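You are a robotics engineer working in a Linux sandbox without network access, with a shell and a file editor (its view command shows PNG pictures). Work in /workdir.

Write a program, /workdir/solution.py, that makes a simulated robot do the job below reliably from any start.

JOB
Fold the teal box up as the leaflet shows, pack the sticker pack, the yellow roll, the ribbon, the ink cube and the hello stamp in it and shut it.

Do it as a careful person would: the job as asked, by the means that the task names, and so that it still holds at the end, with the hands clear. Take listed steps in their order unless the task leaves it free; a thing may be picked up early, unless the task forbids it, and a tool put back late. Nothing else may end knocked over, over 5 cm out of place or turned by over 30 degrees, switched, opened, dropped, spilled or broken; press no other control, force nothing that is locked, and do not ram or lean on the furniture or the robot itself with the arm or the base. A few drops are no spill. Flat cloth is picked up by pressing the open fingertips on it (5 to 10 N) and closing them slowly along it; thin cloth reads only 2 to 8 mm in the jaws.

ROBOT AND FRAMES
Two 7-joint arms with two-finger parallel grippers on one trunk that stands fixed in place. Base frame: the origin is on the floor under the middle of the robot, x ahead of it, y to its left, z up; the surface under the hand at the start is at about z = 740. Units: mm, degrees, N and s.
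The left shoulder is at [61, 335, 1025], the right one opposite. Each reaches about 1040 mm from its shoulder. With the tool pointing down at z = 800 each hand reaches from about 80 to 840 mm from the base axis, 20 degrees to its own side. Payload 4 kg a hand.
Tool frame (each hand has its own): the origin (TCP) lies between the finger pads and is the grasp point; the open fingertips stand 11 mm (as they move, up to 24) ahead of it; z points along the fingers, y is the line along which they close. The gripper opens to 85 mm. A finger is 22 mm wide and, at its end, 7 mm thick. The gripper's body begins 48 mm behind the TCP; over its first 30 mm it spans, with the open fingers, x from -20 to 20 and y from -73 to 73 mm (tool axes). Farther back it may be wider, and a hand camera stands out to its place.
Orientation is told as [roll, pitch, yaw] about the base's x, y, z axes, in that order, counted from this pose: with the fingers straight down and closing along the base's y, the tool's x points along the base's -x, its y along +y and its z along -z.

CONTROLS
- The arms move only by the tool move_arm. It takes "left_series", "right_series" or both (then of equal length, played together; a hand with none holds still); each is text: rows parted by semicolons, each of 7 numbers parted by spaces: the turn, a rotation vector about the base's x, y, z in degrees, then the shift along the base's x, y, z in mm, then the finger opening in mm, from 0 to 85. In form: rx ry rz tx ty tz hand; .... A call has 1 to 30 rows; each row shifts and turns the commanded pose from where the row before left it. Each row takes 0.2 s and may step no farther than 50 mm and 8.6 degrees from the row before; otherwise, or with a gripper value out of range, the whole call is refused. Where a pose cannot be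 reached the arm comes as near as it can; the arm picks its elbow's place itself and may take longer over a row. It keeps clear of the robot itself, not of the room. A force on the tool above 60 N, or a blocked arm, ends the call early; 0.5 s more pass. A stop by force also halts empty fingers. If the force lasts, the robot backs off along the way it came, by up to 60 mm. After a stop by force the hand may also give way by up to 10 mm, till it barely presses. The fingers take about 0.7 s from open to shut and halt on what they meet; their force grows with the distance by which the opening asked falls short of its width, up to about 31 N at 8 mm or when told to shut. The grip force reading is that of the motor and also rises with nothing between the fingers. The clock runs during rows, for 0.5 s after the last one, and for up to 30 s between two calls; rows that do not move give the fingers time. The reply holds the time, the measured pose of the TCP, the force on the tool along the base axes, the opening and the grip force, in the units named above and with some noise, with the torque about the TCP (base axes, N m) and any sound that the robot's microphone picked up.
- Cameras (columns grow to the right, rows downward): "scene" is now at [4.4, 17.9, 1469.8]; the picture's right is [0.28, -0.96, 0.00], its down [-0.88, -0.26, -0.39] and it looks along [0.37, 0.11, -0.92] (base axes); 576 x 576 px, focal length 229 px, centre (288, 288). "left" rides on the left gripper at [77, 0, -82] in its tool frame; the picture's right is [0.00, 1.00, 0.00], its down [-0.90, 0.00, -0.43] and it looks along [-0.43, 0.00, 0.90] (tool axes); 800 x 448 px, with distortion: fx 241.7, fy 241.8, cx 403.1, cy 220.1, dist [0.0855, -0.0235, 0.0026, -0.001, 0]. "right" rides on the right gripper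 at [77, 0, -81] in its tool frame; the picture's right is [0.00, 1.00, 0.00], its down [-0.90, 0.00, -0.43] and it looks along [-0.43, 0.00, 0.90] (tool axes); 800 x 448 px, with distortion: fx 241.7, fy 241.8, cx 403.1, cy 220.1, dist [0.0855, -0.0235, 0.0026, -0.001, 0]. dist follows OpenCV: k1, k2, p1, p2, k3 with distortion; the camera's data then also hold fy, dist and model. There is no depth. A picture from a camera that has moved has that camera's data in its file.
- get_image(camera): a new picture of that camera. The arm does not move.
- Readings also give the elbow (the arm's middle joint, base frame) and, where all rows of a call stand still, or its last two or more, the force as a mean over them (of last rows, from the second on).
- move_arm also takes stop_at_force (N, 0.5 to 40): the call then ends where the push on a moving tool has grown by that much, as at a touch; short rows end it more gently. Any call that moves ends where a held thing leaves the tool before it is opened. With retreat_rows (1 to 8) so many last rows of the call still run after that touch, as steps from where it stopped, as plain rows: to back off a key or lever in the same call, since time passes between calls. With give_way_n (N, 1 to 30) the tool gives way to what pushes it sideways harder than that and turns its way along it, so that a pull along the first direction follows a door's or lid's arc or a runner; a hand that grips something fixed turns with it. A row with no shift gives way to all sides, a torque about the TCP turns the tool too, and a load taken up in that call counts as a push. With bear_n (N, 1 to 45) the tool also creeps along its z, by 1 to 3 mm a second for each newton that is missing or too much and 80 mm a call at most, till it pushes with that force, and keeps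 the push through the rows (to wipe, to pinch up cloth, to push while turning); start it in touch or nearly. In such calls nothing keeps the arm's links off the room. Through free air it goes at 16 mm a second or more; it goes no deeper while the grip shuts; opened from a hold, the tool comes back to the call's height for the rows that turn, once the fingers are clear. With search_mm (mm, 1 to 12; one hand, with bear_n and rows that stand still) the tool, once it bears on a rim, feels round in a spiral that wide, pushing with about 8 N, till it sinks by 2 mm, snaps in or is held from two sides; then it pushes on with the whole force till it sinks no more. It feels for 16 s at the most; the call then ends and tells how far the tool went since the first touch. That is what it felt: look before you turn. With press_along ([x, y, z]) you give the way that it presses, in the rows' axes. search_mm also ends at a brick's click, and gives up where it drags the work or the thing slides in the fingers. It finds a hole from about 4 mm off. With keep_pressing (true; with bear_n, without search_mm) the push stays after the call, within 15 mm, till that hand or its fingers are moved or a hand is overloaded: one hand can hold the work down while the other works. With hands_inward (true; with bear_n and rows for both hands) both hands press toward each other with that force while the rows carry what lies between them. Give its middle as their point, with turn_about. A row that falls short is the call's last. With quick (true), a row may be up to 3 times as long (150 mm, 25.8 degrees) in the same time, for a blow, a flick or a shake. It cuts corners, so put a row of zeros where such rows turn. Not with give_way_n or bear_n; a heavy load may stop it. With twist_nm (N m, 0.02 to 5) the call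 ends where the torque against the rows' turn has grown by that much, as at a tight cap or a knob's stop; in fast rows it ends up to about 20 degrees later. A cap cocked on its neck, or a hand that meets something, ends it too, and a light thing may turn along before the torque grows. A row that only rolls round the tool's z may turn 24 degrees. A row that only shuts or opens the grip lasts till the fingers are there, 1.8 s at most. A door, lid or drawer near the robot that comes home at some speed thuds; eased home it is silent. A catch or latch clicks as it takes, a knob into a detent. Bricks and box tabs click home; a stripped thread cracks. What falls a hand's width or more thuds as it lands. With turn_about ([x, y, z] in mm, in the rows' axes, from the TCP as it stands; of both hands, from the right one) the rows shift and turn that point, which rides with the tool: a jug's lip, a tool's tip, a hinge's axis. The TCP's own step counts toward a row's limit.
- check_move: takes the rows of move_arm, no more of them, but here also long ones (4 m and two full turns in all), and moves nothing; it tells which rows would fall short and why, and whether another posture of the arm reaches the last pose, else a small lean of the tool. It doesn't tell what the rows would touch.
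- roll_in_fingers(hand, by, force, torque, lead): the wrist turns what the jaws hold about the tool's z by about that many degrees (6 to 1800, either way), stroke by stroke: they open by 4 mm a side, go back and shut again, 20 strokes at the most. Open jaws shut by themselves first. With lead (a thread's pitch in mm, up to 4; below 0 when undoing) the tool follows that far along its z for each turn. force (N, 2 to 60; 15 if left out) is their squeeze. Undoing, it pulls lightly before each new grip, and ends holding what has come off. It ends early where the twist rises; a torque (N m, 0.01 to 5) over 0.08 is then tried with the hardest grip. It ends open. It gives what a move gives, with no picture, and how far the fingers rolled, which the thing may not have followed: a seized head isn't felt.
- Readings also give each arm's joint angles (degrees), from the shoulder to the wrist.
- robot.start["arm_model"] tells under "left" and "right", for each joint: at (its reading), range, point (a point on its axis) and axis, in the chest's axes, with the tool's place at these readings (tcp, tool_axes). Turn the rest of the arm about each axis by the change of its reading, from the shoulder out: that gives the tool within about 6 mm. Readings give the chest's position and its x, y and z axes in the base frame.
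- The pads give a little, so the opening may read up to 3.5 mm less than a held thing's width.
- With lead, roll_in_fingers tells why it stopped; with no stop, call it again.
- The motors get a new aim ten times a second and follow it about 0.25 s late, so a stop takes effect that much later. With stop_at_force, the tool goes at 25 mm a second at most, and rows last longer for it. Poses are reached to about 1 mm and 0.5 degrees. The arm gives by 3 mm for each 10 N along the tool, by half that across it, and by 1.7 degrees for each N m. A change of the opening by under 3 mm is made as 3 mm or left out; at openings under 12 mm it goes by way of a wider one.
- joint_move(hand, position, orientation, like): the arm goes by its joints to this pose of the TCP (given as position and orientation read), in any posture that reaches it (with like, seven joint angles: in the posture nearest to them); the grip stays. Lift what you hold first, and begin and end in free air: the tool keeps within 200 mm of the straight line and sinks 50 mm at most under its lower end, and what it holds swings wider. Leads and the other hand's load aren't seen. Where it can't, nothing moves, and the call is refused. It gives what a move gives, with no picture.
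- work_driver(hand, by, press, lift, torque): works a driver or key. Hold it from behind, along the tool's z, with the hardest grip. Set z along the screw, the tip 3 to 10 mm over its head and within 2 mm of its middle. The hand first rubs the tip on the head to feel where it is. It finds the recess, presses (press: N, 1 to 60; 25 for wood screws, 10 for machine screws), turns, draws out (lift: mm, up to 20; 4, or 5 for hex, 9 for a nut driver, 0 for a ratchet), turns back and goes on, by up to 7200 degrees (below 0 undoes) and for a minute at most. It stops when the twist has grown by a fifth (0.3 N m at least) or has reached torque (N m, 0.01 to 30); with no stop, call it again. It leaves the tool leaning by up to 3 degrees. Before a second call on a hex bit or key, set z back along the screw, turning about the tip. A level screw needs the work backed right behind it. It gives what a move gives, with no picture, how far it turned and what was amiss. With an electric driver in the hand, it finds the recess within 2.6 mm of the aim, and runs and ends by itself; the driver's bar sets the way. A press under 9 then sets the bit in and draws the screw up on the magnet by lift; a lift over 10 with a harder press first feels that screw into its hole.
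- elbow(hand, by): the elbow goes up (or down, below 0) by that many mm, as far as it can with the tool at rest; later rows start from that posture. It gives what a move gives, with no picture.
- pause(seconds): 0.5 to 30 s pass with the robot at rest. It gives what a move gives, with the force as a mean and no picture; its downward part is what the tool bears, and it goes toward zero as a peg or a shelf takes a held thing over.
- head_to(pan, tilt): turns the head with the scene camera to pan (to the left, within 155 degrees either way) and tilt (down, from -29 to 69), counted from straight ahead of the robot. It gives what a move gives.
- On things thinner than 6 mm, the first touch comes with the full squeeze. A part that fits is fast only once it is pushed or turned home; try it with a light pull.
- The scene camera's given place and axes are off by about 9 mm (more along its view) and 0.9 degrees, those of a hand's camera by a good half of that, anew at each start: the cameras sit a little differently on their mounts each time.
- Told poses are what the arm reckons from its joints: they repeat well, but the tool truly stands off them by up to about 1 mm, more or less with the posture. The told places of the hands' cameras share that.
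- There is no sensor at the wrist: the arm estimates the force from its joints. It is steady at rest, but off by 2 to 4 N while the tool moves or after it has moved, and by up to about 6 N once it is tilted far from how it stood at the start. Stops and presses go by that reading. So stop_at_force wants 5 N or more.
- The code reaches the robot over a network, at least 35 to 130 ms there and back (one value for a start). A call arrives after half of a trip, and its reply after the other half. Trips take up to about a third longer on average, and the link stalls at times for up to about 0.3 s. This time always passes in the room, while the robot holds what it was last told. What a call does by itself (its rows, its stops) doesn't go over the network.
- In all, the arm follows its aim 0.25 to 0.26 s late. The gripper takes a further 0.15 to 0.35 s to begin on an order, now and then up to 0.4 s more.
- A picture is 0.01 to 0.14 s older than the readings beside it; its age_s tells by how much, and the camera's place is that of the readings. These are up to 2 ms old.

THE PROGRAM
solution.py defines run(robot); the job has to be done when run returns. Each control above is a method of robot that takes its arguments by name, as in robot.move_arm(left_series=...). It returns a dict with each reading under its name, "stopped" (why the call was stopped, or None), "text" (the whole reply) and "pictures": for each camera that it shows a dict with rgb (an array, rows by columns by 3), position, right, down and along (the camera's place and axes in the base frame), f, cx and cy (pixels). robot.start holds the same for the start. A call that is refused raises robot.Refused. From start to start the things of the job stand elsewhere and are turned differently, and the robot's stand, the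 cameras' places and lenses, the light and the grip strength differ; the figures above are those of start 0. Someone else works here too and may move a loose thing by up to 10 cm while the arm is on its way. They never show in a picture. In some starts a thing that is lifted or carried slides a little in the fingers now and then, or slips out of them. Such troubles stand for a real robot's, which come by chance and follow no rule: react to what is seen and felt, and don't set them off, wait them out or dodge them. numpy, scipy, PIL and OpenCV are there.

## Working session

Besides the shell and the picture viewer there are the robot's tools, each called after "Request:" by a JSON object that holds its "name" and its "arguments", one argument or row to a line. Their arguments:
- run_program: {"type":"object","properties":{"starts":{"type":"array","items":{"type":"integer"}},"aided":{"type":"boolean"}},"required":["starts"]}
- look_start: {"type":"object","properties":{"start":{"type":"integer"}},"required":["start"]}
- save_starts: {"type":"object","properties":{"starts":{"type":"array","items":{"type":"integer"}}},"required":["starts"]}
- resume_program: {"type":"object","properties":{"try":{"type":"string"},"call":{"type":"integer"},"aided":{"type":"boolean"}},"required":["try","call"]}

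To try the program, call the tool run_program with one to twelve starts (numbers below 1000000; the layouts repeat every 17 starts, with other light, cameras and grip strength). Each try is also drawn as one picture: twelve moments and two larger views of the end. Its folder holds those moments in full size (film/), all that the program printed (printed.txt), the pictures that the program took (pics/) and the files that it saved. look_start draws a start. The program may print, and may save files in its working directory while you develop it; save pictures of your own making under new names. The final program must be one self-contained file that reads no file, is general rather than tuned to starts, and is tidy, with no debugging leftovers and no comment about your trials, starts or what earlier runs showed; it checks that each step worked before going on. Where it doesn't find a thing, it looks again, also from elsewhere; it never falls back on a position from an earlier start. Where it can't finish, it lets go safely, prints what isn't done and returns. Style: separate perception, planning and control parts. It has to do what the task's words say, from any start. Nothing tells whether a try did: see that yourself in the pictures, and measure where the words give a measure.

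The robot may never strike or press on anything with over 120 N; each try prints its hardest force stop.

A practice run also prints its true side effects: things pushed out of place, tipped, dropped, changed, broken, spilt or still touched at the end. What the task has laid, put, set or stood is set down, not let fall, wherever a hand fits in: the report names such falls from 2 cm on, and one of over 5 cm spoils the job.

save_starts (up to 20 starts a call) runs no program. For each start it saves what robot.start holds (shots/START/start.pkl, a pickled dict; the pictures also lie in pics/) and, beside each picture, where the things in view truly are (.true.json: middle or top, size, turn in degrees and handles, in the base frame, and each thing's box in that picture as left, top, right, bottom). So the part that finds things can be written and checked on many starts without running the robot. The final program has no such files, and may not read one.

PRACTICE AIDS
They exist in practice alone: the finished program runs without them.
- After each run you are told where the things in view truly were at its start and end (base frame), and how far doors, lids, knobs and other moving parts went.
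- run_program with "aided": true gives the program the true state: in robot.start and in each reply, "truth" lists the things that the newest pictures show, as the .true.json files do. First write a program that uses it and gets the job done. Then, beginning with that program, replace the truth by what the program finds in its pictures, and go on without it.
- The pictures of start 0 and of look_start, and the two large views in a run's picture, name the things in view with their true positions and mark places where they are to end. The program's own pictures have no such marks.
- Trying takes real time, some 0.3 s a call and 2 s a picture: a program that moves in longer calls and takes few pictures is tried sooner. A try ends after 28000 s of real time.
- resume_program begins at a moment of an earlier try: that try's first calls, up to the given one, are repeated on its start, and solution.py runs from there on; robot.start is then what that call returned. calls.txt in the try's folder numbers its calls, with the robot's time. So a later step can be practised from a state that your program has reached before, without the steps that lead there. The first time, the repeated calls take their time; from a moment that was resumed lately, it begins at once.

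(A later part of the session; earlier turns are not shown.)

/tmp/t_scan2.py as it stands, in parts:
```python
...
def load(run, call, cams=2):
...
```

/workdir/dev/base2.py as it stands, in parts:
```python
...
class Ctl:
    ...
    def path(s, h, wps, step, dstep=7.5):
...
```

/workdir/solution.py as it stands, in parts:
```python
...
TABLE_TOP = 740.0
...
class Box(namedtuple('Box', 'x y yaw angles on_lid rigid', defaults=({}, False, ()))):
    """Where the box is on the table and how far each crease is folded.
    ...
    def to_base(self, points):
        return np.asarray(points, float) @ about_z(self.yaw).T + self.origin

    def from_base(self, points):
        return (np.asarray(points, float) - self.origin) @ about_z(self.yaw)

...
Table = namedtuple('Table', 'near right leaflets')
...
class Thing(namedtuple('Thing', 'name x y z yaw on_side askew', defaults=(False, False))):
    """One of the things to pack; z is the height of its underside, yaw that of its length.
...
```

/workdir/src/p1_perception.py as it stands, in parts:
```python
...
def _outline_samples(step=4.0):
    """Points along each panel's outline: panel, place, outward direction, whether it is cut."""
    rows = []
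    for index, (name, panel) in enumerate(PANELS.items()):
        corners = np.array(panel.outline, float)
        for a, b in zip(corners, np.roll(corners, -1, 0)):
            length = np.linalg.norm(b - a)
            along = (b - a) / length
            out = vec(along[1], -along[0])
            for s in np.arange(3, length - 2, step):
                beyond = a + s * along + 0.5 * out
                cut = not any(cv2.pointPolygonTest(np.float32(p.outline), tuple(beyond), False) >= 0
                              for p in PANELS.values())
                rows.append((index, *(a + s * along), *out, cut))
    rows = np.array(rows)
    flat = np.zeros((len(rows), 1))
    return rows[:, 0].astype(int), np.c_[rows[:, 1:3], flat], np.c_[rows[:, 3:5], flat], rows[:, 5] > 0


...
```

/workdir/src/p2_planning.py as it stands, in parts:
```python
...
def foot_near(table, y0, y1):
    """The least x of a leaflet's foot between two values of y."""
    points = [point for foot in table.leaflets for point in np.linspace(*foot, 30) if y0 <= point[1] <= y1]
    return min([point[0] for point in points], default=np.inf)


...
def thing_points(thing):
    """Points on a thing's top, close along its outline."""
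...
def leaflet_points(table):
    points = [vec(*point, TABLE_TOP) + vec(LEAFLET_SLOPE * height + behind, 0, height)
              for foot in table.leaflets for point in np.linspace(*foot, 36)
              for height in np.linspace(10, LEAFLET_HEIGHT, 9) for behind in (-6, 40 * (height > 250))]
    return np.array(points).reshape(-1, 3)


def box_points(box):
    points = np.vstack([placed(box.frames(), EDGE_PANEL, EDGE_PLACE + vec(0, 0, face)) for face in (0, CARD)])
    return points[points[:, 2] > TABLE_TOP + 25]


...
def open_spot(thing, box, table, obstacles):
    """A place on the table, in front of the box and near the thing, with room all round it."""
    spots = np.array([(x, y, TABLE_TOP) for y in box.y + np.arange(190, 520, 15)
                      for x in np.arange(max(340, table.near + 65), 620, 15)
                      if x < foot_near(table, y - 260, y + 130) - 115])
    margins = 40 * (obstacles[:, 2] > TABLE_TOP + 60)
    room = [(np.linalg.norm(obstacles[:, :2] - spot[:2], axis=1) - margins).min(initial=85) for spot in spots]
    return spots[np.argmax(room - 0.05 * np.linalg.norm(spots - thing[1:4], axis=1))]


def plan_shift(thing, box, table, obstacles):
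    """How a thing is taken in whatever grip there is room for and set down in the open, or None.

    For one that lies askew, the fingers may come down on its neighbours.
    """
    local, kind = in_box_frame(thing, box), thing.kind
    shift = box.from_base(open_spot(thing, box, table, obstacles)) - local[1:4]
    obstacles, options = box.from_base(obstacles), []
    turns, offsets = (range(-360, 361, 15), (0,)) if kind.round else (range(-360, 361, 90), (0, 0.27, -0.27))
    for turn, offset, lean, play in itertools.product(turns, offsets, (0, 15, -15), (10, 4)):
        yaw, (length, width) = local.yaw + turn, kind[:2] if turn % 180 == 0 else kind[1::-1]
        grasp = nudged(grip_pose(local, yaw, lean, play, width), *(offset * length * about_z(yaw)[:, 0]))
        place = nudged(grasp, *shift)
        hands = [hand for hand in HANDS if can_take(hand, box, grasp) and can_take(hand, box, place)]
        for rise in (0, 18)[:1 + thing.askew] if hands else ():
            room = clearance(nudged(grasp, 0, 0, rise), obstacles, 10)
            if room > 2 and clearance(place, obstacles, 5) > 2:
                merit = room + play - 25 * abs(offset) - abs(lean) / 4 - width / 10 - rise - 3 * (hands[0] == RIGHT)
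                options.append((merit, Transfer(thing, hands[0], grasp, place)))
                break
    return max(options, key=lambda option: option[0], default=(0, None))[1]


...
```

```bash
cd /workdir; python3 - <<'E'
p='src/p2_planning.py'; s=open(p).read()
a=s.index('    spots = np.array([(x, y, TABLE_TOP) for y in box.y'); b=s.index('def plan_shift')
s=s[:a]+'''    nearest = max(340, table.near + 65)
    spots = np.array([(x, y, TABLE_TOP) for y in box.y + np.arange(190, 520, 15) for x in nearest + np.arange(0, 280, 15)
                      if x == nearest or x < foot_near(table, y - 260, y + 130) - 115])
    margins = 40 * (obstacles[:, 2] > TABLE_TOP + 60)
    room = [(np.linalg.norm(obstacles[:, :2] - spot[:2], axis=1) - margins).min(initial=85) for spot in spots]
    return spots[np.argmax(room - 0.05 * np.linalg.norm(spots - thing[1:4], axis=1))]


'''+s[b:]
s=s.replace('''    spots = np.array([(x, y, TABLE_TOP) for y in box.y + np.arange(190, 520, 15) for x in nearest + np.arange(0, 280, 15)
                      if x == nearest or x < foot_near(table, y - 260, y + 130) - 115])
''','''    grid = itertools.product(nearest + np.arange(0, 280, 15), box.y + np.arange(190, 520, 15))
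    spots = np.array([(x, y, TABLE_TOP) for x, y in grid if x <= max(nearest, foot_near(table, y - 260, y + 130) - 115)])
''').replace('''    spots = np.array([(x, y, TABLE_TOP) for x, y in grid if x <= max(nearest, foot_near(table, y - 260, y + 130) - 115)])
''','''    spots = np.array([(x, y, TABLE_TOP) for x, y in grid
                      if x <= max(nearest, foot_near(table, y - 260, y + 130) - 115)])
''')
open(p,'w').write(s)
E
cat src/p*.py > solution.py; awk 'length>120{print FILENAME": "FNR}' solution.py
python3 - <<'E'
import ast,re
src=open('/workdir/solution.py').read(); t=ast.parse(src)
names=set()
for n in ast.walk(t):
    if isinstance(n,(ast.FunctionDef,ast.ClassDef)): names.add(n.name)
for n in t.body:
    if isinstance(n,ast.Assign):
        for x in ast.walk(n.targets[0]):
            if isinstance(x,ast.Name): names.add(x.id)
    if isinstance(n,(ast.Import,ast.ImportFrom)):
        for a in n.names: names.add(a.asname or a.name)
print('unused', [n for n in names if len(re.findall(r'\b'+re.escape(n)+r'\b',src))<2])
for f in ast.walk(t):
    if isinstance(f,ast.FunctionDef):
        st={x.id for x in ast.walk(f) if isinstance(x,ast.Name) and isinstance(x.ctx,ast.Store)}|{a.arg for a in f.args.args}
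        ld={x.id for x in ast.walk(f) if isinstance(x,ast.Name) and isinstance(x.ctx,ast.Load)}
        u=st-ld-{'_','self'}
        if u: print(f.name,u)
E
grep -n "truth\|open(\|pickle\|start [0-9]" solution.py; python3 - <<'E'
import sys,pickle; sys.path.insert(0,'/workdir')
from solution import *
S=pickle.load(open('/workdir/runs/084_start74/states.pkl','rb'))[288][2]
box=Box(*S['box'][:5]); table=Table(*S['table']); th={n:Thing(*t) for n,t in S['things'].items()}
th['sticker pack']=Thing('sticker pack',*box.to_base((111.4,174.2,0)),-51.4+box.yaw)
obs=np.vstack([leaflet_points(table),box_points(box),S['clutter']]+[thing_points(t) for n,t in th.items() if n!='sticker pack'])
print(box.from_base(open_spot(th['sticker pack'],box,table,obs)))
E
```

```text
unused ['run']
_outline_samples {'name'}
[121.25621174 231.06332796   0.        ]
```

```bash
cd /workdir; sed -i 's/    for index, (name, panel) in enumerate(PANELS.items()):/    for index, panel in enumerate(PANELS.values()):/' src/p1_perception.py; cat src/p*.py > solution.py; python3 -c "import solution; print(len(solution.EDGE_PANEL))"; cp solution.py dev/final_A.py; md5sum solution.py
```

```text
1340
a1bccbd4f0e2707669e90b20961e3fe6  solution.py
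```

Request:
{"name": "run_program", "arguments": {
  "starts": [301,302,303,304,305,306,307,308,309,310,311,312]
}}

```text
start 301: the program ran to its end; ended at 849 s after 368 calls; force stops 0; side effects: none; picture: runs/092_start301/film.png
truly, at the start (base frame, mm): teal box middle [407.0, -196.0, 741.0], turned 156.0 degrees; sticker pack middle [478.0, 44.0, 748.0], turned 147.0 degrees; teal box inside top [407.0, -198.0, 743.0], turned 156.0 degrees; yellow roll middle [325.0, 239.0, 751.0], turned -113.0 degrees; ribbon middle [500.0, 256.0, 749.0], turned 90.0 degrees; ink cube middle [299.0, 4.0, 749.0], turned 15.0 degrees; hello stamp middle [351.0, 89.0, 750.0], turned 57.0 degrees; teal box left side middle [507.0, -241.0, 741.0], turned to 0.0 degrees (shut 90.0, open 0.0); teal box left back ear middle [464.0, -336.0, 741.0], turned to 0.0 degrees (shut 90.0, open 0.0); teal box leaflet middle [729.0, -140.0, 873.0], turned -90.0 degrees; teal box left front ear middle [551.0, -144.0, 741.0], turned to -0.0 degrees (shut 90.0, open 0.0); teal box back wall middle [365.0, -292.0, 741.0], turned to -0.0 degrees (shut 90.0, open 0.0); teal box left lid wing middle [413.0, -425.0, 741.0], turned to 0.0 degrees (shut 90.0, open 0.0); teal box front wall middle [450.0, -101.0, 741.0], turned to -0.0 degrees (shut 90.0, open 0.0); teal box wall top middle [461.0, -78.0, 741.0], turned to -0.0 degrees (shut 90.0, open 0.0); teal box inner wall middle [472.0, -55.0, 741.0], turned to 0.0 degrees (shut 90.0, open 0.0)
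truly, at the end (base frame, mm): teal box middle [423.0, -227.0, 741.0], turned -179.0 degrees; teal box inside top [423.0, -229.0, 743.0], turned -179.0 degrees; teal box wall top middle [422.0, -149.0, 787.0], turned to 84.6 degrees (shut 90.0, open 0.0); teal box front wall middle [422.0, -145.0, 764.0], turned to 89.4 degrees (shut 90.0, open 0.0); teal box inner wall middle [422.0, -152.0, 765.0], turned to 94.4 degrees (shut 90.0, open 0.0); teal box lid flap middle [422.0, -157.0, 769.0], turned to 86.9 degrees (shut 90.0, open 0.0); teal box left front ear middle [480.0, -148.0, 764.0], turned to 89.6 degrees (shut 90.0, open 0.0); teal box lid middle [423.0, -234.0, 787.0], turned to 92.6 degrees (shut 90.0, open 0.0); teal box right lid wing middle [344.0, -232.0, 770.0], turned to 98.3 degrees (shut 90.0, open 0.0); teal box left lid wing middle [505.0, -230.0, 769.0], turned to 91.5 degrees (shut 90.0, open 0.0); teal box right side middle [336.0, -228.0, 764.0], turned to 89.1 degrees (shut 90.0, open 0.0); teal box left side middle [510.0, -226.0, 764.0], turned to 89.1 degrees (shut 90.0, open 0.0); teal box back wall middle [424.0, -310.0, 764.0], turned to 87.3 degrees (shut 90.0, open 0.0); teal box leaflet middle [729.0, -140.0, 873.0], turned -90.0 degrees; new roller middle [450.0, 330.0, 754.0], turned -90.0 degrees
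truly, parts that move: teal box left side turns from 90 (shut) to 0 (open) degrees: 0 at the start, 0 to 151.6 on the way, 89.1 at the end; teal box left back ear turns from 90 (shut) to 0 (open) degrees: 0 at the start, -46.3 to 156.6 on the way, 89.4 at the end; teal box left front ear turns from 90 (shut) to 0 (open) degrees: -0 at the start, -46.4 to 151.2 on the way, 89.6 at the end; teal box back wall turns from 90 (shut) to 0 (open) degrees: -0 at the start, -0.2 to 91.1 on the way, 87.3 at the end; teal box left lid wing turns from 90 (shut) to 0 (open) degrees: 0 at the start, 0 to 163.8 on the way, 91.5 at the end; teal box front wall turns from 90 (shut) to 0 (open) degrees: -0 at the start, -0.1 to 90.7 on the way, 89.4 at the end; teal box wall top turns from 90 (shut) to 0 (open) degrees: -0 at the start, -0 to 98.4 on the way, 84.6 at the end; teal box inner wall turns from 90 (shut) to 0 (open) degrees: 0 at the start, 0 to 108.2 on the way, 94.4 at the end
packing the ink cube: it slipped out of the fingers
The box is folded, packed and shut.

start 302: the program ran to its end; ended at 856 s after 366 calls; force stops 0; side effects: none; picture: runs/092_start302/film.png
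truly, at the start (base frame, mm): teal box middle [374.0, -216.0, 741.0], turned -173.0 degrees; sticker pack middle [414.0, 206.0, 748.0], turned 61.0 degrees; teal box inside top [374.0, -218.0, 743.0], turned -173.0 degrees; yellow roll middle [475.0, -36.0, 751.0], turned 17.0 degrees; ribbon middle [324.0, 239.0, 749.0], turned -87.0 degrees; ink cube middle [481.0, 41.0, 749.0], turned -17.0 degrees; hello stamp middle [305.0, 64.0, 750.0], turned -106.0 degrees; black thumb nut middle [500.0, 400.0, 867.0], turned -90.0 degrees; white drive gear middle [500.0, 400.0, 853.0], turned -90.0 degrees; orange collar middle [500.0, 400.0, 841.0], turned -90.0 degrees; ball bearing middle [500.0, 400.0, 829.0], turned -90.0 degrees; brass sleeve middle [500.0, 400.0, 815.0], turned -90.0 degrees; green guide wheel middle [500.0, 400.0, 801.0], turned -90.0 degrees; worn roller middle [500.0, 400.0, 782.0], turned -90.0 degrees; new roller middle [450.0, 280.0, 754.0], turned -90.0 degrees; feed spindle leaflet middle [729.0, 400.0, 873.0], turned -90.0 degrees
truly, at the end (base frame, mm): teal box middle [424.0, -236.0, 741.0], turned -179.0 degrees; teal box inside top [424.0, -238.0, 743.0], turned -179.0 degrees; teal box wall top middle [423.0, -158.0, 787.0], turned to 86.5 degrees (shut 90.0, open 0.0); teal box front wall middle [423.0, -155.0, 764.0], turned to 89.3 degrees (shut 90.0, open 0.0); teal box lid flap middle [423.0, -166.0, 769.0], turned to 87.5 degrees (shut 90.0, open 0.0); teal box inner wall middle [423.0, -162.0, 765.0], turned to 92.6 degrees (shut 90.0, open 0.0); teal box left front ear middle [481.0, -157.0, 764.0], turned to 89.6 degrees (shut 90.0, open 0.0); teal box lid middle [424.0, -243.0, 787.0], turned to 92.1 degrees (shut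 90.0, open 0.0); teal box right lid wing middle [344.0, -241.0, 770.0], turned to 97.9 degrees (shut 90.0, open 0.0); teal box left lid wing middle [503.0, -239.0, 770.0], turned to 98.4 degrees (shut 90.0, open 0.0); teal box right side middle [337.0, -238.0, 764.0], turned to 89.1 degrees (shut 90.0, open 0.0); teal box left side middle [511.0, -235.0, 764.0], turned to 89.1 degrees (shut 90.0, open 0.0); teal box back wall middle [425.0, -319.0, 764.0], turned to 87.6 degrees (shut 90.0, open 0.0); teal box leaflet middle [716.0, -228.0, 873.0], turned -94.0 degrees; new roller middle [450.0, 280.0, 754.0], turned -90.0 degrees
truly, parts that move: teal box inner wall turns from 90 (shut) to 0 (open) degrees: 0 at the start, 0 to 110.3 on the way, 92.6 at the end; teal box wall top turns from 90 (shut) to 0 (open) degrees: -0 at the start, -0 to 96.5 on the way, 86.5 at the end; teal box lid turns from 90 (shut) to 0 (open) degrees: 0 at the start, -0.2 to 92.1 on the way, 92.1 at the end; teal box front wall turns from 90 (shut) to 0 (open) degrees: -0 at the start, -0.2 to 90.8 on the way, 89.3 at the end; teal box back wall turns from 90 (shut) to 0 (open) degrees: -0 at the start, -0.1 to 91.3 on the way, 87.6 at the end; teal box right lid wing turns from 90 (shut) to 0 (open) degrees: 0 at the start, 0 to 169.7 on the way, 97.9 at the end; teal box left lid wing turns from 90 (shut) to 0 (open) degrees: 0 at the start, 0 to 170 on the way, 98.4 at the end; teal box right front ear turns from 90 (shut) to 0 (open) degrees: -0 at the start, -47.7 to 152.8 on the way, 89.6 at the end
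The box is folded, packed and shut.

start 303: the program ran to its end; ended at 851 s after 347 calls; force stops 0; side effects: none; picture: runs/092_start303/film.png
truly, at the start (base frame, mm): teal box middle [493.0, -213.0, 741.0], turned 179.0 degrees; sticker pack middle [442.0, 82.0, 748.0], turned -137.0 degrees; teal box inside top [493.0, -215.0, 743.0], turned 179.0 degrees; yellow roll middle [559.0, 100.0, 751.0], turned 87.0 degrees; ribbon middle [347.0, 65.0, 749.0], turned 105.0 degrees; ink cube middle [412.0, 183.0, 749.0], turned 37.0 degrees; hello stamp middle [506.0, 185.0, 750.0], turned -159.0 degrees; black thumb nut middle [550.0, 400.0, 867.0], turned -90.0 degrees; white drive gear middle [550.0, 400.0, 853.0], turned -90.0 degrees; orange collar middle [550.0, 400.0, 841.0], turned -90.0 degrees; ball bearing middle [550.0, 400.0, 829.0], turned -90.0 degrees; brass sleeve middle [550.0, 400.0, 815.0], turned -90.0 degrees; green guide wheel middle [550.0, 400.0, 801.0], turned -90.0 degrees; new roller middle [500.0, 280.0, 754.0], turned -90.0 degrees; worn roller middle [550.0, 400.0, 782.0], turned -90.0 degrees; teal box right front ear middle [385.0, -106.0, 741.0], turned to -0.0 degrees (shut 90.0, open 0.0)
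truly, at the end (base frame, mm): teal box middle [439.0, -225.0, 741.0], turned -178.0 degrees; teal box inside top [439.0, -227.0, 743.0], turned -178.0 degrees; teal box wall top middle [437.0, -147.0, 787.0], turned to 80.9 degrees (shut 90.0, open 0.0); teal box front wall middle [437.0, -143.0, 764.0], turned to 89.4 degrees (shut 90.0, open 0.0); teal box inner wall middle [437.0, -151.0, 765.0], turned to 98.1 degrees (shut 90.0, open 0.0); teal box lid flap middle [437.0, -155.0, 769.0], turned to 87.4 degrees (shut 90.0, open 0.0); teal box left front ear middle [495.0, -145.0, 764.0], turned to 89.6 degrees (shut 90.0, open 0.0); teal box lid middle [439.0, -232.0, 787.0], turned to 92.2 degrees (shut 90.0, open 0.0); teal box left lid wing middle [519.0, -227.0, 770.0], turned to 98.3 degrees (shut 90.0, open 0.0); teal box right lid wing middle [358.0, -231.0, 769.0], turned to 91.7 degrees (shut 90.0, open 0.0); teal box right side middle [352.0, -228.0, 764.0], turned to 89.1 degrees (shut 90.0, open 0.0); teal box left side middle [526.0, -223.0, 764.0], turned to 89.1 degrees (shut 90.0, open 0.0); teal box back wall middle [441.0, -308.0, 764.0], turned to 87.6 degrees (shut 90.0, open 0.0); teal box leaflet middle [763.0, -223.0, 873.0], turned -93.0 degrees; new roller middle [500.0, 280.0, 754.0], turned -90.0 degrees
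truly, parts that move: teal box right front ear turns from 90 (shut) to 0 (open) degrees: -0 at the start, -63.3 to 150.3 on the way, 89.6 at the end; teal box lid turns from 90 (shut) to 0 (open) degrees: 0 at the start, -0.3 to 92.2 on the way, 92.2 at the end; teal box back wall turns from 90 (shut) to 0 (open) degrees: -0 at the start, -0.1 to 90.6 on the way, 87.6 at the end; teal box inner wall turns from 90 (shut) to 0 (open) degrees: 0 at the start, 0 to 103.7 on the way, 98.1 at the end; teal box wall top turns from 90 (shut) to 0 (open) degrees: -0 at the start, -0 to 98.5 on the way, 80.9 at the end; teal box right lid wing turns from 90 (shut) to 0 (open) degrees: 0 at the start, 0 to 164 on the way, 91.7 at the end; teal box front wall turns from 90 (shut) to 0 (open) degrees: -0 at the start, -0.1 to 90.7 on the way, 89.4 at the end; teal box left lid wing turns from 90 (shut) to 0 (open) degrees: 0 at the start, 0 to 169.8 on the way, 98.3 at the end
The box is folded, packed and shut.

start 304: the program ran to its end; ended at 798 s after 341 calls; force stops 0; side effects: none; picture: runs/092_start304/film.png
truly, at the start (base frame, mm): teal box middle [437.0, -235.0, 741.0], turned -164.0 degrees; sticker pack middle [641.0, -11.0, 748.0], turned 162.0 degrees; teal box inside top [437.0, -237.0, 743.0], turned -164.0 degrees; yellow roll middle [566.0, 181.0, 751.0], turned -138.0 degrees; ribbon middle [472.0, 50.0, 749.0], turned 95.0 degrees; ink cube middle [356.0, 71.0, 749.0], turned 51.0 degrees; hello stamp middle [445.0, 236.0, 750.0], turned 106.0 degrees; black thumb nut middle [550.0, 350.0, 867.0], turned -90.0 degrees; white drive gear middle [550.0, 350.0, 853.0], turned -90.0 degrees; orange collar middle [550.0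, 350.0, 841.0], turned -90.0 degrees; new roller middle [500.0, 230.0, 754.0], turned -90.0 degrees; ball bearing middle [550.0, 350.0, 829.0], turned -90.0 degrees; teal box left side middle [542.0, -206.0, 741.0], turned to 0.0 degrees (shut 90.0, open 0.0); brass sleeve middle [550.0, 350.0, 815.0], turned -90.0 degrees; teal box left front ear middle [513.0, -103.0, 741.0], turned to -0.0 degrees (shut 90.0, open 0.0); green guide wheel middle [550.0, 350.0, 801.0], turned -90.0 degrees
truly, at the end (base frame, mm): teal box middle [452.0, -229.0, 741.0], turned -179.0 degrees; teal box inside top [452.0, -230.0, 743.0], turned -179.0 degrees; teal box wall top middle [450.0, -150.0, 787.0], turned to 79.4 degrees (shut 90.0, open 0.0); teal box front wall middle [450.0, -147.0, 764.0], turned to 89.5 degrees (shut 90.0, open 0.0); teal box inner wall middle [450.0, -154.0, 766.0], turned to 99.6 degrees (shut 90.0, open 0.0); teal box lid flap middle [450.0, -158.0, 769.0], turned to 87.1 degrees (shut 90.0, open 0.0); teal box left front ear middle [508.0, -149.0, 764.0], turned to 89.6 degrees (shut 90.0, open 0.0); teal box lid middle [452.0, -236.0, 787.0], turned to 92.4 degrees (shut 90.0, open 0.0); teal box right lid wing middle [370.0, -234.0, 770.0], turned to 92.8 degrees (shut 90.0, open 0.0); teal box right side middle [365.0, -230.0, 764.0], turned to 89.1 degrees (shut 90.0, open 0.0); teal box left side middle [538.0, -227.0, 764.0], turned to 89.1 degrees (shut 90.0, open 0.0); teal box back wall middle [453.0, -311.0, 764.0], turned to 87.4 degrees (shut 90.0, open 0.0); new roller middle [500.0, 230.0, 754.0], turned -90.0 degrees; teal box leaflet middle [750.0, -288.0, 873.0], turned -88.0 degrees; green guide wheel middle [550.0, 350.0,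 801.0], turned -90.0 degrees; worn roller middle [550.0, 350.0, 782.0], turned -90.0 degrees
truly, parts that move: teal box left side turns from 90 (shut) to 0 (open) degrees: 0 at the start, 0 to 149.4 on the way, 89.1 at the end; teal box left front ear turns from 90 (shut) to 0 (open) degrees: -0 at the start, -38.5 to 151.1 on the way, 89.6 at the end; teal box back wall turns from 90 (shut) to 0 (open) degrees: -0 at the start, -0.6 to 91.4 on the way, 87.4 at the end; teal box lid turns from 90 (shut) to 0 (open) degrees: 0 at the start, -0.3 to 92.4 on the way, 92.4 at the end; teal box inner wall turns from 90 (shut) to 0 (open) degrees: 0 at the start, 0 to 123.4 on the way, 99.6 at the end; teal box wall top turns from 90 (shut) to 0 (open) degrees: -0 at the start, -0 to 80.7 on the way, 79.4 at the end; teal box right back ear turns from 90 (shut) to 0 (open) degrees: 0 at the start, -35.8 to 153.3 on the way, 89.7 at the end; teal box right lid wing turns from 90 (shut) to 0 (open) degrees: 0 at the start, 0 to 165.5 on the way, 92.8 at the end
The box is folded, packed and shut.

start 305: the program ran to its end; ended at 797 s after 337 calls; force stops 0; side effects: none; picture: runs/092_start305/film.png
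truly, at the start (base frame, mm): teal box middle [475.0, -252.0, 741.0], turned 171.0 degrees; sticker pack middle [491.0, 104.0, 748.0], turned 77.0 degrees; teal box inside top [475.0, -254.0, 743.0], turned 171.0 degrees; yellow roll middle [652.0, -9.0, 751.0], turned 153.0 degrees; ribbon middle [571.0, 28.0, 749.0], turned -2.0 degrees; ink cube middle [336.0, 105.0, 749.0], turned -53.0 degrees; hello stamp middle [368.0, 4.0, 750.0], turned 11.0 degrees; teal box front wall middle [491.0, -149.0, 741.0], turned to -0.0 degrees (shut 90.0, open 0.0); teal box left side middle [583.0, -269.0, 741.0], turned to 0.0 degrees (shut 90.0, open 0.0); teal box wall top middle [495.0, -124.0, 741.0], turned to -0.0 degrees (shut 90.0, open 0.0); teal box left front ear middle [599.0, -163.0, 741.0], turned to -0.0 degrees (shut 90.0, open 0.0); teal box inner wall middle [499.0, -98.0, 741.0], turned to 0.0 degrees (shut 90.0, open 0.0); teal box right side middle [367.0, -236.0, 741.0], turned to 0.0 degrees (shut 90.0, open 0.0); black thumb nut middle [500.0, 350.0, 867.0], turned -90.0 degrees; teal box back wall middle [460.0, -355.0, 741.0], turned to -0.0 degrees (shut 90.0, open 0.0); teal box leaflet middle [724.0, -314.0, 873.0], turned -92.0 degrees
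truly, at the end (base frame, mm): teal box middle [422.0, -224.0, 741.0], turned -180.0 degrees; teal box inside top [422.0, -225.0, 743.0], turned -180.0 degrees; teal box wall top middle [422.0, -145.0, 787.0], turned to 80.7 degrees (shut 90.0, open 0.0); teal box front wall middle [422.0, -142.0, 764.0], turned to 89.4 degrees (shut 90.0, open 0.0); teal box inner wall middle [422.0, -149.0, 765.0], turned to 98.3 degrees (shut 90.0, open 0.0); teal box lid flap middle [422.0, -153.0, 769.0], turned to 87.2 degrees (shut 90.0, open 0.0); teal box left front ear middle [480.0, -145.0, 764.0], turned to 89.6 degrees (shut 90.0, open 0.0); teal box lid middle [422.0, -230.0, 787.0], turned to 92.4 degrees (shut 90.0, open 0.0); teal box right lid wing middle [343.0, -228.0, 770.0], turned to 98.2 degrees (shut 90.0, open 0.0); teal box right side middle [335.0, -224.0, 764.0], turned to 89.1 degrees (shut 90.0, open 0.0); teal box left lid wing middle [502.0, -227.0, 770.0], turned to 98.8 degrees (shut 90.0, open 0.0); teal box left side middle [509.0, -224.0, 764.0], turned to 89.1 degrees (shut 90.0, open 0.0); teal box back wall middle [422.0, -306.0, 764.0], turned to 87.5 degrees (shut 90.0, open 0.0); new roller middle [450.0, 230.0, 754.0], turned -90.0 degrees; teal box leaflet middle [724.0, -314.0, 873.0], turned -92.0 degrees; black thumb nut middle [500.0, 350.0, 867.0], turned -90.0 degrees
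truly, parts that move: teal box front wall turns from 90 (shut) to 0 (open) degrees: -0 at the start, -0.1 to 90.6 on the way, 89.4 at the end; teal box left side turns from 90 (shut) to 0 (open) degrees: 0 at the start, 0 to 149.5 on the way, 89.1 at the end; teal box wall top turns from 90 (shut) to 0 (open) degrees: -0 at the start, -0 to 82 on the way, 80.7 at the end; teal box left front ear turns from 90 (shut) to 0 (open) degrees: -0 at the start, -38.6 to 151.4 on the way, 89.6 at the end; teal box inner wall turns from 90 (shut) to 0 (open) degrees: 0 at the start, 0 to 122.5 on the way, 98.3 at the end; teal box right side turns from 90 (shut) to 0 (open) degrees: 0 at the start, 0 to 153.4 on the way, 89.1 at the end; teal box back wall turns from 90 (shut) to 0 (open) degrees: -0 at the start, -0.1 to 91 on the way, 87.5 at the end; teal box lid turns from 90 (shut) to 0 (open) degrees: 0 at the start, -0.3 to 92.4 on the way, 92.4 at the end
The box is folded, packed and shut.

start 306: the program ran to its end; ended at 915 s after 371 calls; force stops 0; side effects: none; picture: runs/092_start306/film.png
truly, at the start (base frame, mm): teal box middle [409.0, -109.0, 741.0], turned 165.0 degrees; sticker pack middle [490.0, 136.0, 748.0], turned -57.0 degrees; teal box inside top [408.0, -110.0, 743.0], turned 165.0 degrees; yellow roll middle [479.0, 245.0, 751.0], turned 138.0 degrees; ribbon middle [314.0, 105.0, 749.0], turned -25.0 degrees; ink cube middle [368.0, 170.0, 749.0], turned 170.0 degrees; hello stamp middle [319.0, 334.0, 750.0], turned 14.0 degrees; black thumb nut middle [500.0, 500.0, 867.0], turned -90.0 degrees; white drive gear middle [500.0, 500.0, 853.0], turned -90.0 degrees; new roller middle [450.0, 380.0, 754.0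], turned -90.0 degrees; orange collar middle [500.0, 500.0, 841.0], turned -90.0 degrees; ball bearing middle [500.0, 500.0, 829.0], turned -90.0 degrees; teal box left side middle [514.0, -137.0, 741.0], turned to 0.0 degrees (shut 90.0, open 0.0); brass sleeve middle [500.0, 500.0, 815.0], turned -90.0 degrees; green guide wheel middle [500.0, 500.0, 801.0], turned -90.0 degrees; teal box back wall middle [381.0, -209.0, 741.0], turned to -0.0 degrees (shut 90.0, open 0.0)
truly, at the end (base frame, mm): teal box middle [412.0, -233.0, 741.0], turned -179.0 degrees; teal box inside top [412.0, -235.0, 743.0], turned -179.0 degrees; teal box wall top middle [410.0, -154.0, 787.0], turned to 80.7 degrees (shut 90.0, open 0.0); teal box front wall middle [410.0, -151.0, 764.0], turned to 89.4 degrees (shut 90.0, open 0.0); teal box inner wall middle [410.0, -158.0, 765.0], turned to 98.3 degrees (shut 90.0, open 0.0); teal box lid flap middle [410.0, -162.0, 769.0], turned to 87.6 degrees (shut 90.0, open 0.0); teal box left front ear middle [468.0, -153.0, 764.0], turned to 89.6 degrees (shut 90.0, open 0.0); teal box lid middle [412.0, -239.0, 787.0], turned to 92.1 degrees (shut 90.0, open 0.0); teal box right lid wing middle [330.0, -238.0, 769.0], turned to 91.6 degrees (shut 90.0, open 0.0); teal box left lid wing middle [491.0, -235.0, 770.0], turned to 98.4 degrees (shut 90.0, open 0.0); teal box right side middle [325.0, -235.0, 764.0], turned to 89.1 degrees (shut 90.0, open 0.0); teal box left side middle [498.0, -231.0, 764.0], turned to 89.1 degrees (shut 90.0, open 0.0); teal box back wall middle [414.0, -315.0, 764.0], turned to 87.9 degrees (shut 90.0, open 0.0); teal box leaflet middle [699.0, -93.0, 873.0], turned -94.0 degrees
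truly, parts that move: teal box left side turns from 90 (shut) to 0 (open) degrees: 0 at the start, 0 to 153 on the way, 89.1 at the end; teal box back wall turns from 90 (shut) to 0 (open) degrees: -0 at the start, -0.3 to 91 on the way, 87.9 at the end; teal box inner wall turns from 90 (shut) to 0 (open) degrees: 0 at the start, 0 to 122.1 on the way, 98.3 at the end; teal box wall top turns from 90 (shut) to 0 (open) degrees: -0 at the start, -0 to 82.1 on the way, 80.7 at the end; teal box lid turns from 90 (shut) to 0 (open) degrees: 0 at the start, -0.4 to 92.1 on the way, 92.1 at the end; teal box front wall turns from 90 (shut) to 0 (open) degrees: -0 at the start, -0.2 to 108.1 on the way, 89.4 at the end; teal box right lid wing turns from 90 (shut) to 0 (open) degrees: 0 at the start, 0 to 163.6 on the way, 91.6 at the end; teal box right front ear turns from 90 (shut) to 0 (open) degrees: -0 at the start, -54.3 to 152.8 on the way, 89.6 at the end
locking the front wall: the doubled wall is not between the fingers
The box is folded, packed and shut.

start 307: the program ran to its end; ended at 868 s after 383 calls; force stops 0; side effects: none; picture: runs/092_start307/film.png
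truly, at the start (base frame, mm): teal box middle [402.0, -199.0, 741.0], turned 170.0 degrees; sticker pack middle [590.0, 133.0, 748.0], turned -83.0 degrees; teal box inside top [401.0, -201.0, 743.0], turned 170.0 degrees; yellow roll middle [290.0, 123.0, 751.0], turned -173.0 degrees; ribbon middle [481.0, 64.0, 749.0], turned 157.0 degrees; ink cube middle [654.0, 103.0, 749.0], turned 2.0 degrees; hello stamp middle [401.0, 202.0, 750.0], turned -180.0 degrees; black thumb nut middle [500.0, 400.0, 867.0], turned -90.0 degrees; white drive gear middle [500.0, 400.0, 853.0], turned -90.0 degrees; orange collar middle [500.0, 400.0, 841.0], turned -90.0 degrees; ball bearing middle [500.0, 400.0, 829.0], turned -90.0 degrees; brass sleeve middle [500.0, 400.0, 815.0], turned -90.0 degrees; new roller middle [450.0, 280.0, 754.0], turned -90.0 degrees; green guide wheel middle [500.0, 400.0, 801.0], turned -90.0 degrees; worn roller middle [500.0, 400.0, 782.0], turned -90.0 degrees; teal box front wall middle [420.0, -96.0, 741.0], turned to -0.0 degrees (shut 90.0, open 0.0)
truly, at the end (base frame, mm): teal box inside top [413.0, -232.0, 743.0], turned -175.0 degrees; teal box wall top middle [406.0, -152.0, 787.0], turned to 80.5 degrees (shut 90.0, open 0.0); teal box front wall middle [406.0, -149.0, 764.0], turned to 89.4 degrees (shut 90.0, open 0.0); teal box lid flap middle [407.0, -161.0, 770.0], turned to 87.8 degrees (shut 90.0, open 0.0); teal box inner wall middle [406.0, -156.0, 765.0], turned to 98.5 degrees (shut 90.0, open 0.0); teal box lid middle [413.0, -237.0, 788.0], turned to 91.7 degrees (shut 90.0, open 0.0); teal box right lid wing middle [334.0, -241.0, 771.0], turned to 99.8 degrees (shut 90.0, open 0.0); teal box left lid wing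 middle [495.0, -227.0, 770.0], turned to 91.2 degrees (shut 90.0, open 0.0); teal box left side middle [499.0, -223.0, 764.0], turned to 89.0 degrees (shut 90.0, open 0.0); teal box right side middle [326.0, -238.0, 764.0], turned to 89.0 degrees (shut 90.0, open 0.0); teal box back wall middle [420.0, -313.0, 764.0], turned to 87.5 degrees (shut 90.0, open 0.0); teal box leaflet middle [696.0, -181.0, 873.0], turned -92.0 degrees; new roller middle [450.0, 280.0, 754.0], turned -90.0 degrees
truly, parts that move: teal box front wall turns from 90 (shut) to 0 (open) degrees: -0 at the start, -0.2 to 90.6 on the way, 89.4 at the end; teal box lid turns from 90 (shut) to 0 (open) degrees: 0 at the start, -0.2 to 91.7 on the way, 91.7 at the end; teal box back wall turns from 90 (shut) to 0 (open) degrees: -0 at the start, -0.7 to 91.4 on the way, 87.5 at the end; teal box inner wall turns from 90 (shut) to 0 (open) degrees: 0 at the start, 0 to 124.9 on the way, 98.5 at the end; teal box wall top turns from 90 (shut) to 0 (open) degrees: -0 at the start, -0 to 81.9 on the way, 80.5 at the end; teal box right lid wing turns from 90 (shut) to 0 (open) degrees: 0 at the start, 0 to 172 on the way, 99.8 at the end; teal box left lid wing turns from 90 (shut) to 0 (open) degrees: 0 at the start, 0 to 163.2 on the way, 91.2 at the end; teal box lid flap turns from 90 (shut) to 0 (open) degrees: 0 at the start, 0 to 112.3 on the way, 87.8 at the end
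packing the sticker pack: it slipped out of the fingers
packing the ink cube: it slipped out of the fingers
The box is folded, packed and shut.

start 308: the program ran to its end; ended at 784 s after 336 calls; force stops 0; side effects: none; picture: runs/092_start308/film.png
truly, at the start (base frame, mm): teal box middle [365.0, -180.0, 741.0], turned 176.0 degrees; sticker pack middle [609.0, 106.0, 748.0], turned 28.0 degrees; teal box inside top [365.0, -181.0, 743.0], turned 176.0 degrees; yellow roll middle [395.0, 116.0, 751.0], turned -44.0 degrees; ribbon middle [499.0, 210.0, 749.0], turned 63.0 degrees; ink cube middle [414.0, 37.0, 749.0], turned 133.0 degrees; hello stamp middle [321.0, 75.0, 750.0], turned -177.0 degrees; black thumb nut middle [500.0, 400.0, 867.0], turned -90.0 degrees; white drive gear middle [500.0, 400.0, 853.0], turned -90.0 degrees; orange collar middle [500.0, 400.0, 841.0], turned -90.0 degrees; ball bearing middle [500.0, 400.0, 829.0], turned -90.0 degrees; brass sleeve middle [500.0, 400.0, 815.0], turned -90.0 degrees; green guide wheel middle [500.0, 400.0, 801.0], turned -90.0 degrees; new roller middle [450.0, 280.0, 754.0], turned -90.0 degrees; teal box left side middle [474.0, -188.0, 741.0], turned to 0.0 degrees (shut 90.0, open 0.0); teal box left back ear middle [467.0, -291.0, 741.0], turned to 0.0 degrees (shut 90.0, open 0.0)
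truly, at the end (base frame, mm): teal box middle [427.0, -227.0, 741.0], turned -180.0 degrees; teal box inside top [427.0, -229.0, 743.0], turned -180.0 degrees; teal box wall top middle [426.0, -149.0, 787.0], turned to 79.7 degrees (shut 90.0, open 0.0); teal box front wall middle [426.0, -145.0, 764.0], turned to 89.4 degrees (shut 90.0, open 0.0); teal box inner wall middle [426.0, -152.0, 766.0], turned to 99.2 degrees (shut 90.0, open 0.0); teal box lid flap middle [426.0, -157.0, 769.0], turned to 87.4 degrees (shut 90.0, open 0.0); teal box left front ear middle [484.0, -148.0, 764.0], turned to 89.6 degrees (shut 90.0, open 0.0); teal box lid middle [427.0, -234.0, 787.0], turned to 92.2 degrees (shut 90.0, open 0.0); teal box right lid wing middle [345.0, -232.0, 770.0], turned to 89.7 degrees (shut 90.0, open 0.0); teal box right side middle [340.0, -228.0, 764.0], turned to 89.0 degrees (shut 90.0, open 0.0); teal box left lid wing middle [508.0, -231.0, 770.0], turned to 91.0 degrees (shut 90.0, open 0.0); teal box left side middle [513.0, -227.0, 764.0], turned to 89.0 degrees (shut 90.0, open 0.0); teal box back wall middle [427.0, -310.0, 764.0], turned to 87.5 degrees (shut 90.0, open 0.0); teal box leaflet middle [713.0, -249.0, 873.0], turned -84.0 degrees; new roller middle [450.0, 280.0, 754.0], turned -90.0 degrees
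truly, parts that move: teal box left side turns from 90 (shut) to 0 (open) degrees: 0 at the start, 0 to 150.2 on the way, 89 at the end; teal box left back ear turns from 90 (shut) to 0 (open) degrees: 0 at the start, -41.3 to 155.4 on the way, 89.6 at the end; teal box lid turns from 90 (shut) to 0 (open) degrees: 0 at the start, -0.2 to 92.2 on the way, 92.2 at the end; teal box inner wall turns from 90 (shut) to 0 (open) degrees: 0 at the start, 0 to 123.4 on the way, 99.2 at the end; teal box back wall turns from 90 (shut) to 0 (open) degrees: -0 at the start, -0.7 to 90.9 on the way, 87.5 at the end; teal box wall top turns from 90 (shut) to 0 (open) degrees: -0 at the start, -0 to 81.2 on the way, 79.7 at the end; teal box front wall turns from 90 (shut) to 0 (open) degrees: -0 at the start, -0.2 to 90.8 on the way, 89.4 at the end; teal box right lid wing turns from 90 (shut) to 0 (open) degrees: 0 at the start, 0 to 161.1 on the way, 89.7 at the end
The box is folded, packed and shut.

start 309: the program ran to its end; ended at 794 s after 334 calls; force stops 0; side effects: none; picture: runs/092_start309/film.png
truly, at the start (base frame, mm): teal box middle [471.0, -214.0, 741.0], turned -165.0 degrees; sticker pack middle [488.0, 26.0, 748.0], turned -169.0 degrees; teal box inside top [471.0, -215.0, 743.0], turned -165.0 degrees; yellow roll middle [493.0, 201.0, 751.0], turned -1.0 degrees; ribbon middle [436.0, 119.0, 749.0], turned 14.0 degrees; ink cube middle [354.0, 125.0, 749.0], turned -91.0 degrees; hello stamp middle [602.0, 125.0, 750.0], turned -156.0 degrees; black thumb nut middle [550.0, 400.0, 867.0], turned -90.0 degrees; white drive gear middle [550.0, 400.0, 853.0], turned -90.0 degrees; orange collar middle [550.0, 400.0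, 841.0], turned -90.0 degrees; ball bearing middle [550.0, 400.0, 829.0], turned -90.0 degrees; brass sleeve middle [550.0, 400.0, 815.0], turned -90.0 degrees; green guide wheel middle [550.0, 400.0, 801.0], turned -90.0 degrees; worn roller middle [550.0, 400.0, 782.0], turned -90.0 degrees; new roller middle [500.0, 280.0, 754.0], turned -90.0 degrees; teal box left side middle [576.0, -185.0, 741.0], turned to 0.0 degrees (shut 90.0, open 0.0)
truly, at the end (base frame, mm): teal box middle [450.0, -228.0, 741.0], turned -179.0 degrees; teal box inside top [450.0, -229.0, 743.0], turned -179.0 degrees; teal box wall top middle [448.0, -149.0, 787.0], turned to 81.1 degrees (shut 90.0, open 0.0); teal box front wall middle [448.0, -146.0, 764.0], turned to 89.4 degrees (shut 90.0, open 0.0); teal box inner wall middle [448.0, -153.0, 765.0], turned to 97.9 degrees (shut 90.0, open 0.0); teal box lid flap middle [448.0, -157.0, 768.0], turned to 87.1 degrees (shut 90.0, open 0.0); teal box left front ear middle [506.0, -148.0, 764.0], turned to 89.6 degrees (shut 90.0, open 0.0); teal box lid middle [450.0, -235.0, 786.0], turned to 92.5 degrees (shut 90.0, open 0.0); teal box left lid wing middle [529.0, -230.0, 769.0], turned to 99.0 degrees (shut 90.0, open 0.0); teal box right lid wing middle [368.0, -234.0, 769.0], turned to 91.1 degrees (shut 90.0, open 0.0); teal box left side middle [536.0, -226.0, 764.0], turned to 89.1 degrees (shut 90.0, open 0.0); teal box right side middle [363.0, -230.0, 764.0], turned to 89.1 degrees (shut 90.0, open 0.0); teal box back wall middle [452.0, -310.0, 764.0], turned to 87.7 degrees (shut 90.0, open 0.0); teal box leaflet middle [776.0, -196.0, 873.0], turned -88.0 degrees; new roller middle [500.0, 280.0, 754.0], turned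 -90.0 degrees
truly, parts that move: teal box left side turns from 90 (shut) to 0 (open) degrees: 0 at the start, 0 to 146.9 on the way, 89.1 at the end; teal box lid turns from 90 (shut) to 0 (open) degrees: 0 at the start, -0.3 to 92.5 on the way, 92.5 at the end; teal box back wall turns from 90 (shut) to 0 (open) degrees: -0 at the start, -0.7 to 91 on the way, 87.7 at the end; teal box inner wall turns from 90 (shut) to 0 (open) degrees: 0 at the start, 0 to 123.4 on the way, 97.9 at the end; teal box wall top turns from 90 (shut) to 0 (open) degrees: -0 at the start, -0 to 82.3 on the way, 81.1 at the end; teal box front wall turns from 90 (shut) to 0 (open) degrees: -0 at the start, -0.2 to 90.6 on the way, 89.4 at the end; teal box left lid wing turns from 90 (shut) to 0 (open) degrees: 0 at the start, 0 to 171.1 on the way, 99 at the end; teal box right lid wing turns from 90 (shut) to 0 (open) degrees: 0 at the start, 0 to 162.7 on the way, 91.1 at the end
The box is folded, packed and shut.

start 310: the program ran to its end; ended at 891 s after 369 calls; force stops 0; side effects: none; picture: runs/092_start310/film.png
truly, at the start (base frame, mm): teal box middle [334.0, -245.0, 741.0], turned 174.0 degrees; sticker pack middle [455.0, 145.0, 748.0], turned -26.0 degrees; teal box inside top [334.0, -247.0, 743.0], turned 174.0 degrees; yellow roll middle [429.0, -4.0, 751.0], turned -74.0 degrees; ribbon middle [294.0, 213.0, 749.0], turned 107.0 degrees; ink cube middle [487.0, 256.0, 749.0], turned -124.0 degrees; hello stamp middle [365.0, 143.0, 750.0], turned -179.0 degrees; teal box leaflet middle [659.0, -166.0, 873.0], turned -84.0 degrees; black thumb nut middle [450.0, 400.0, 867.0], turned -90.0 degrees; white drive gear middle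 [450.0, 400.0, 853.0], turned -90.0 degrees; teal box left front ear middle [453.0, -150.0, 741.0], turned to -0.0 degrees (shut 90.0, open 0.0); ball bearing middle [450.0, 400.0, 829.0], turned -90.0 degrees; brass sleeve middle [450.0, 400.0, 815.0], turned -90.0 degrees; green guide wheel middle [450.0, 400.0, 801.0], turned -90.0 degrees; teal box left side middle [443.0, -256.0, 741.0], turned to 0.0 degrees (shut 90.0, open 0.0); teal box inner wall middle [349.0, -91.0, 741.0], turned to 0.0 degrees (shut 90.0, open 0.0)
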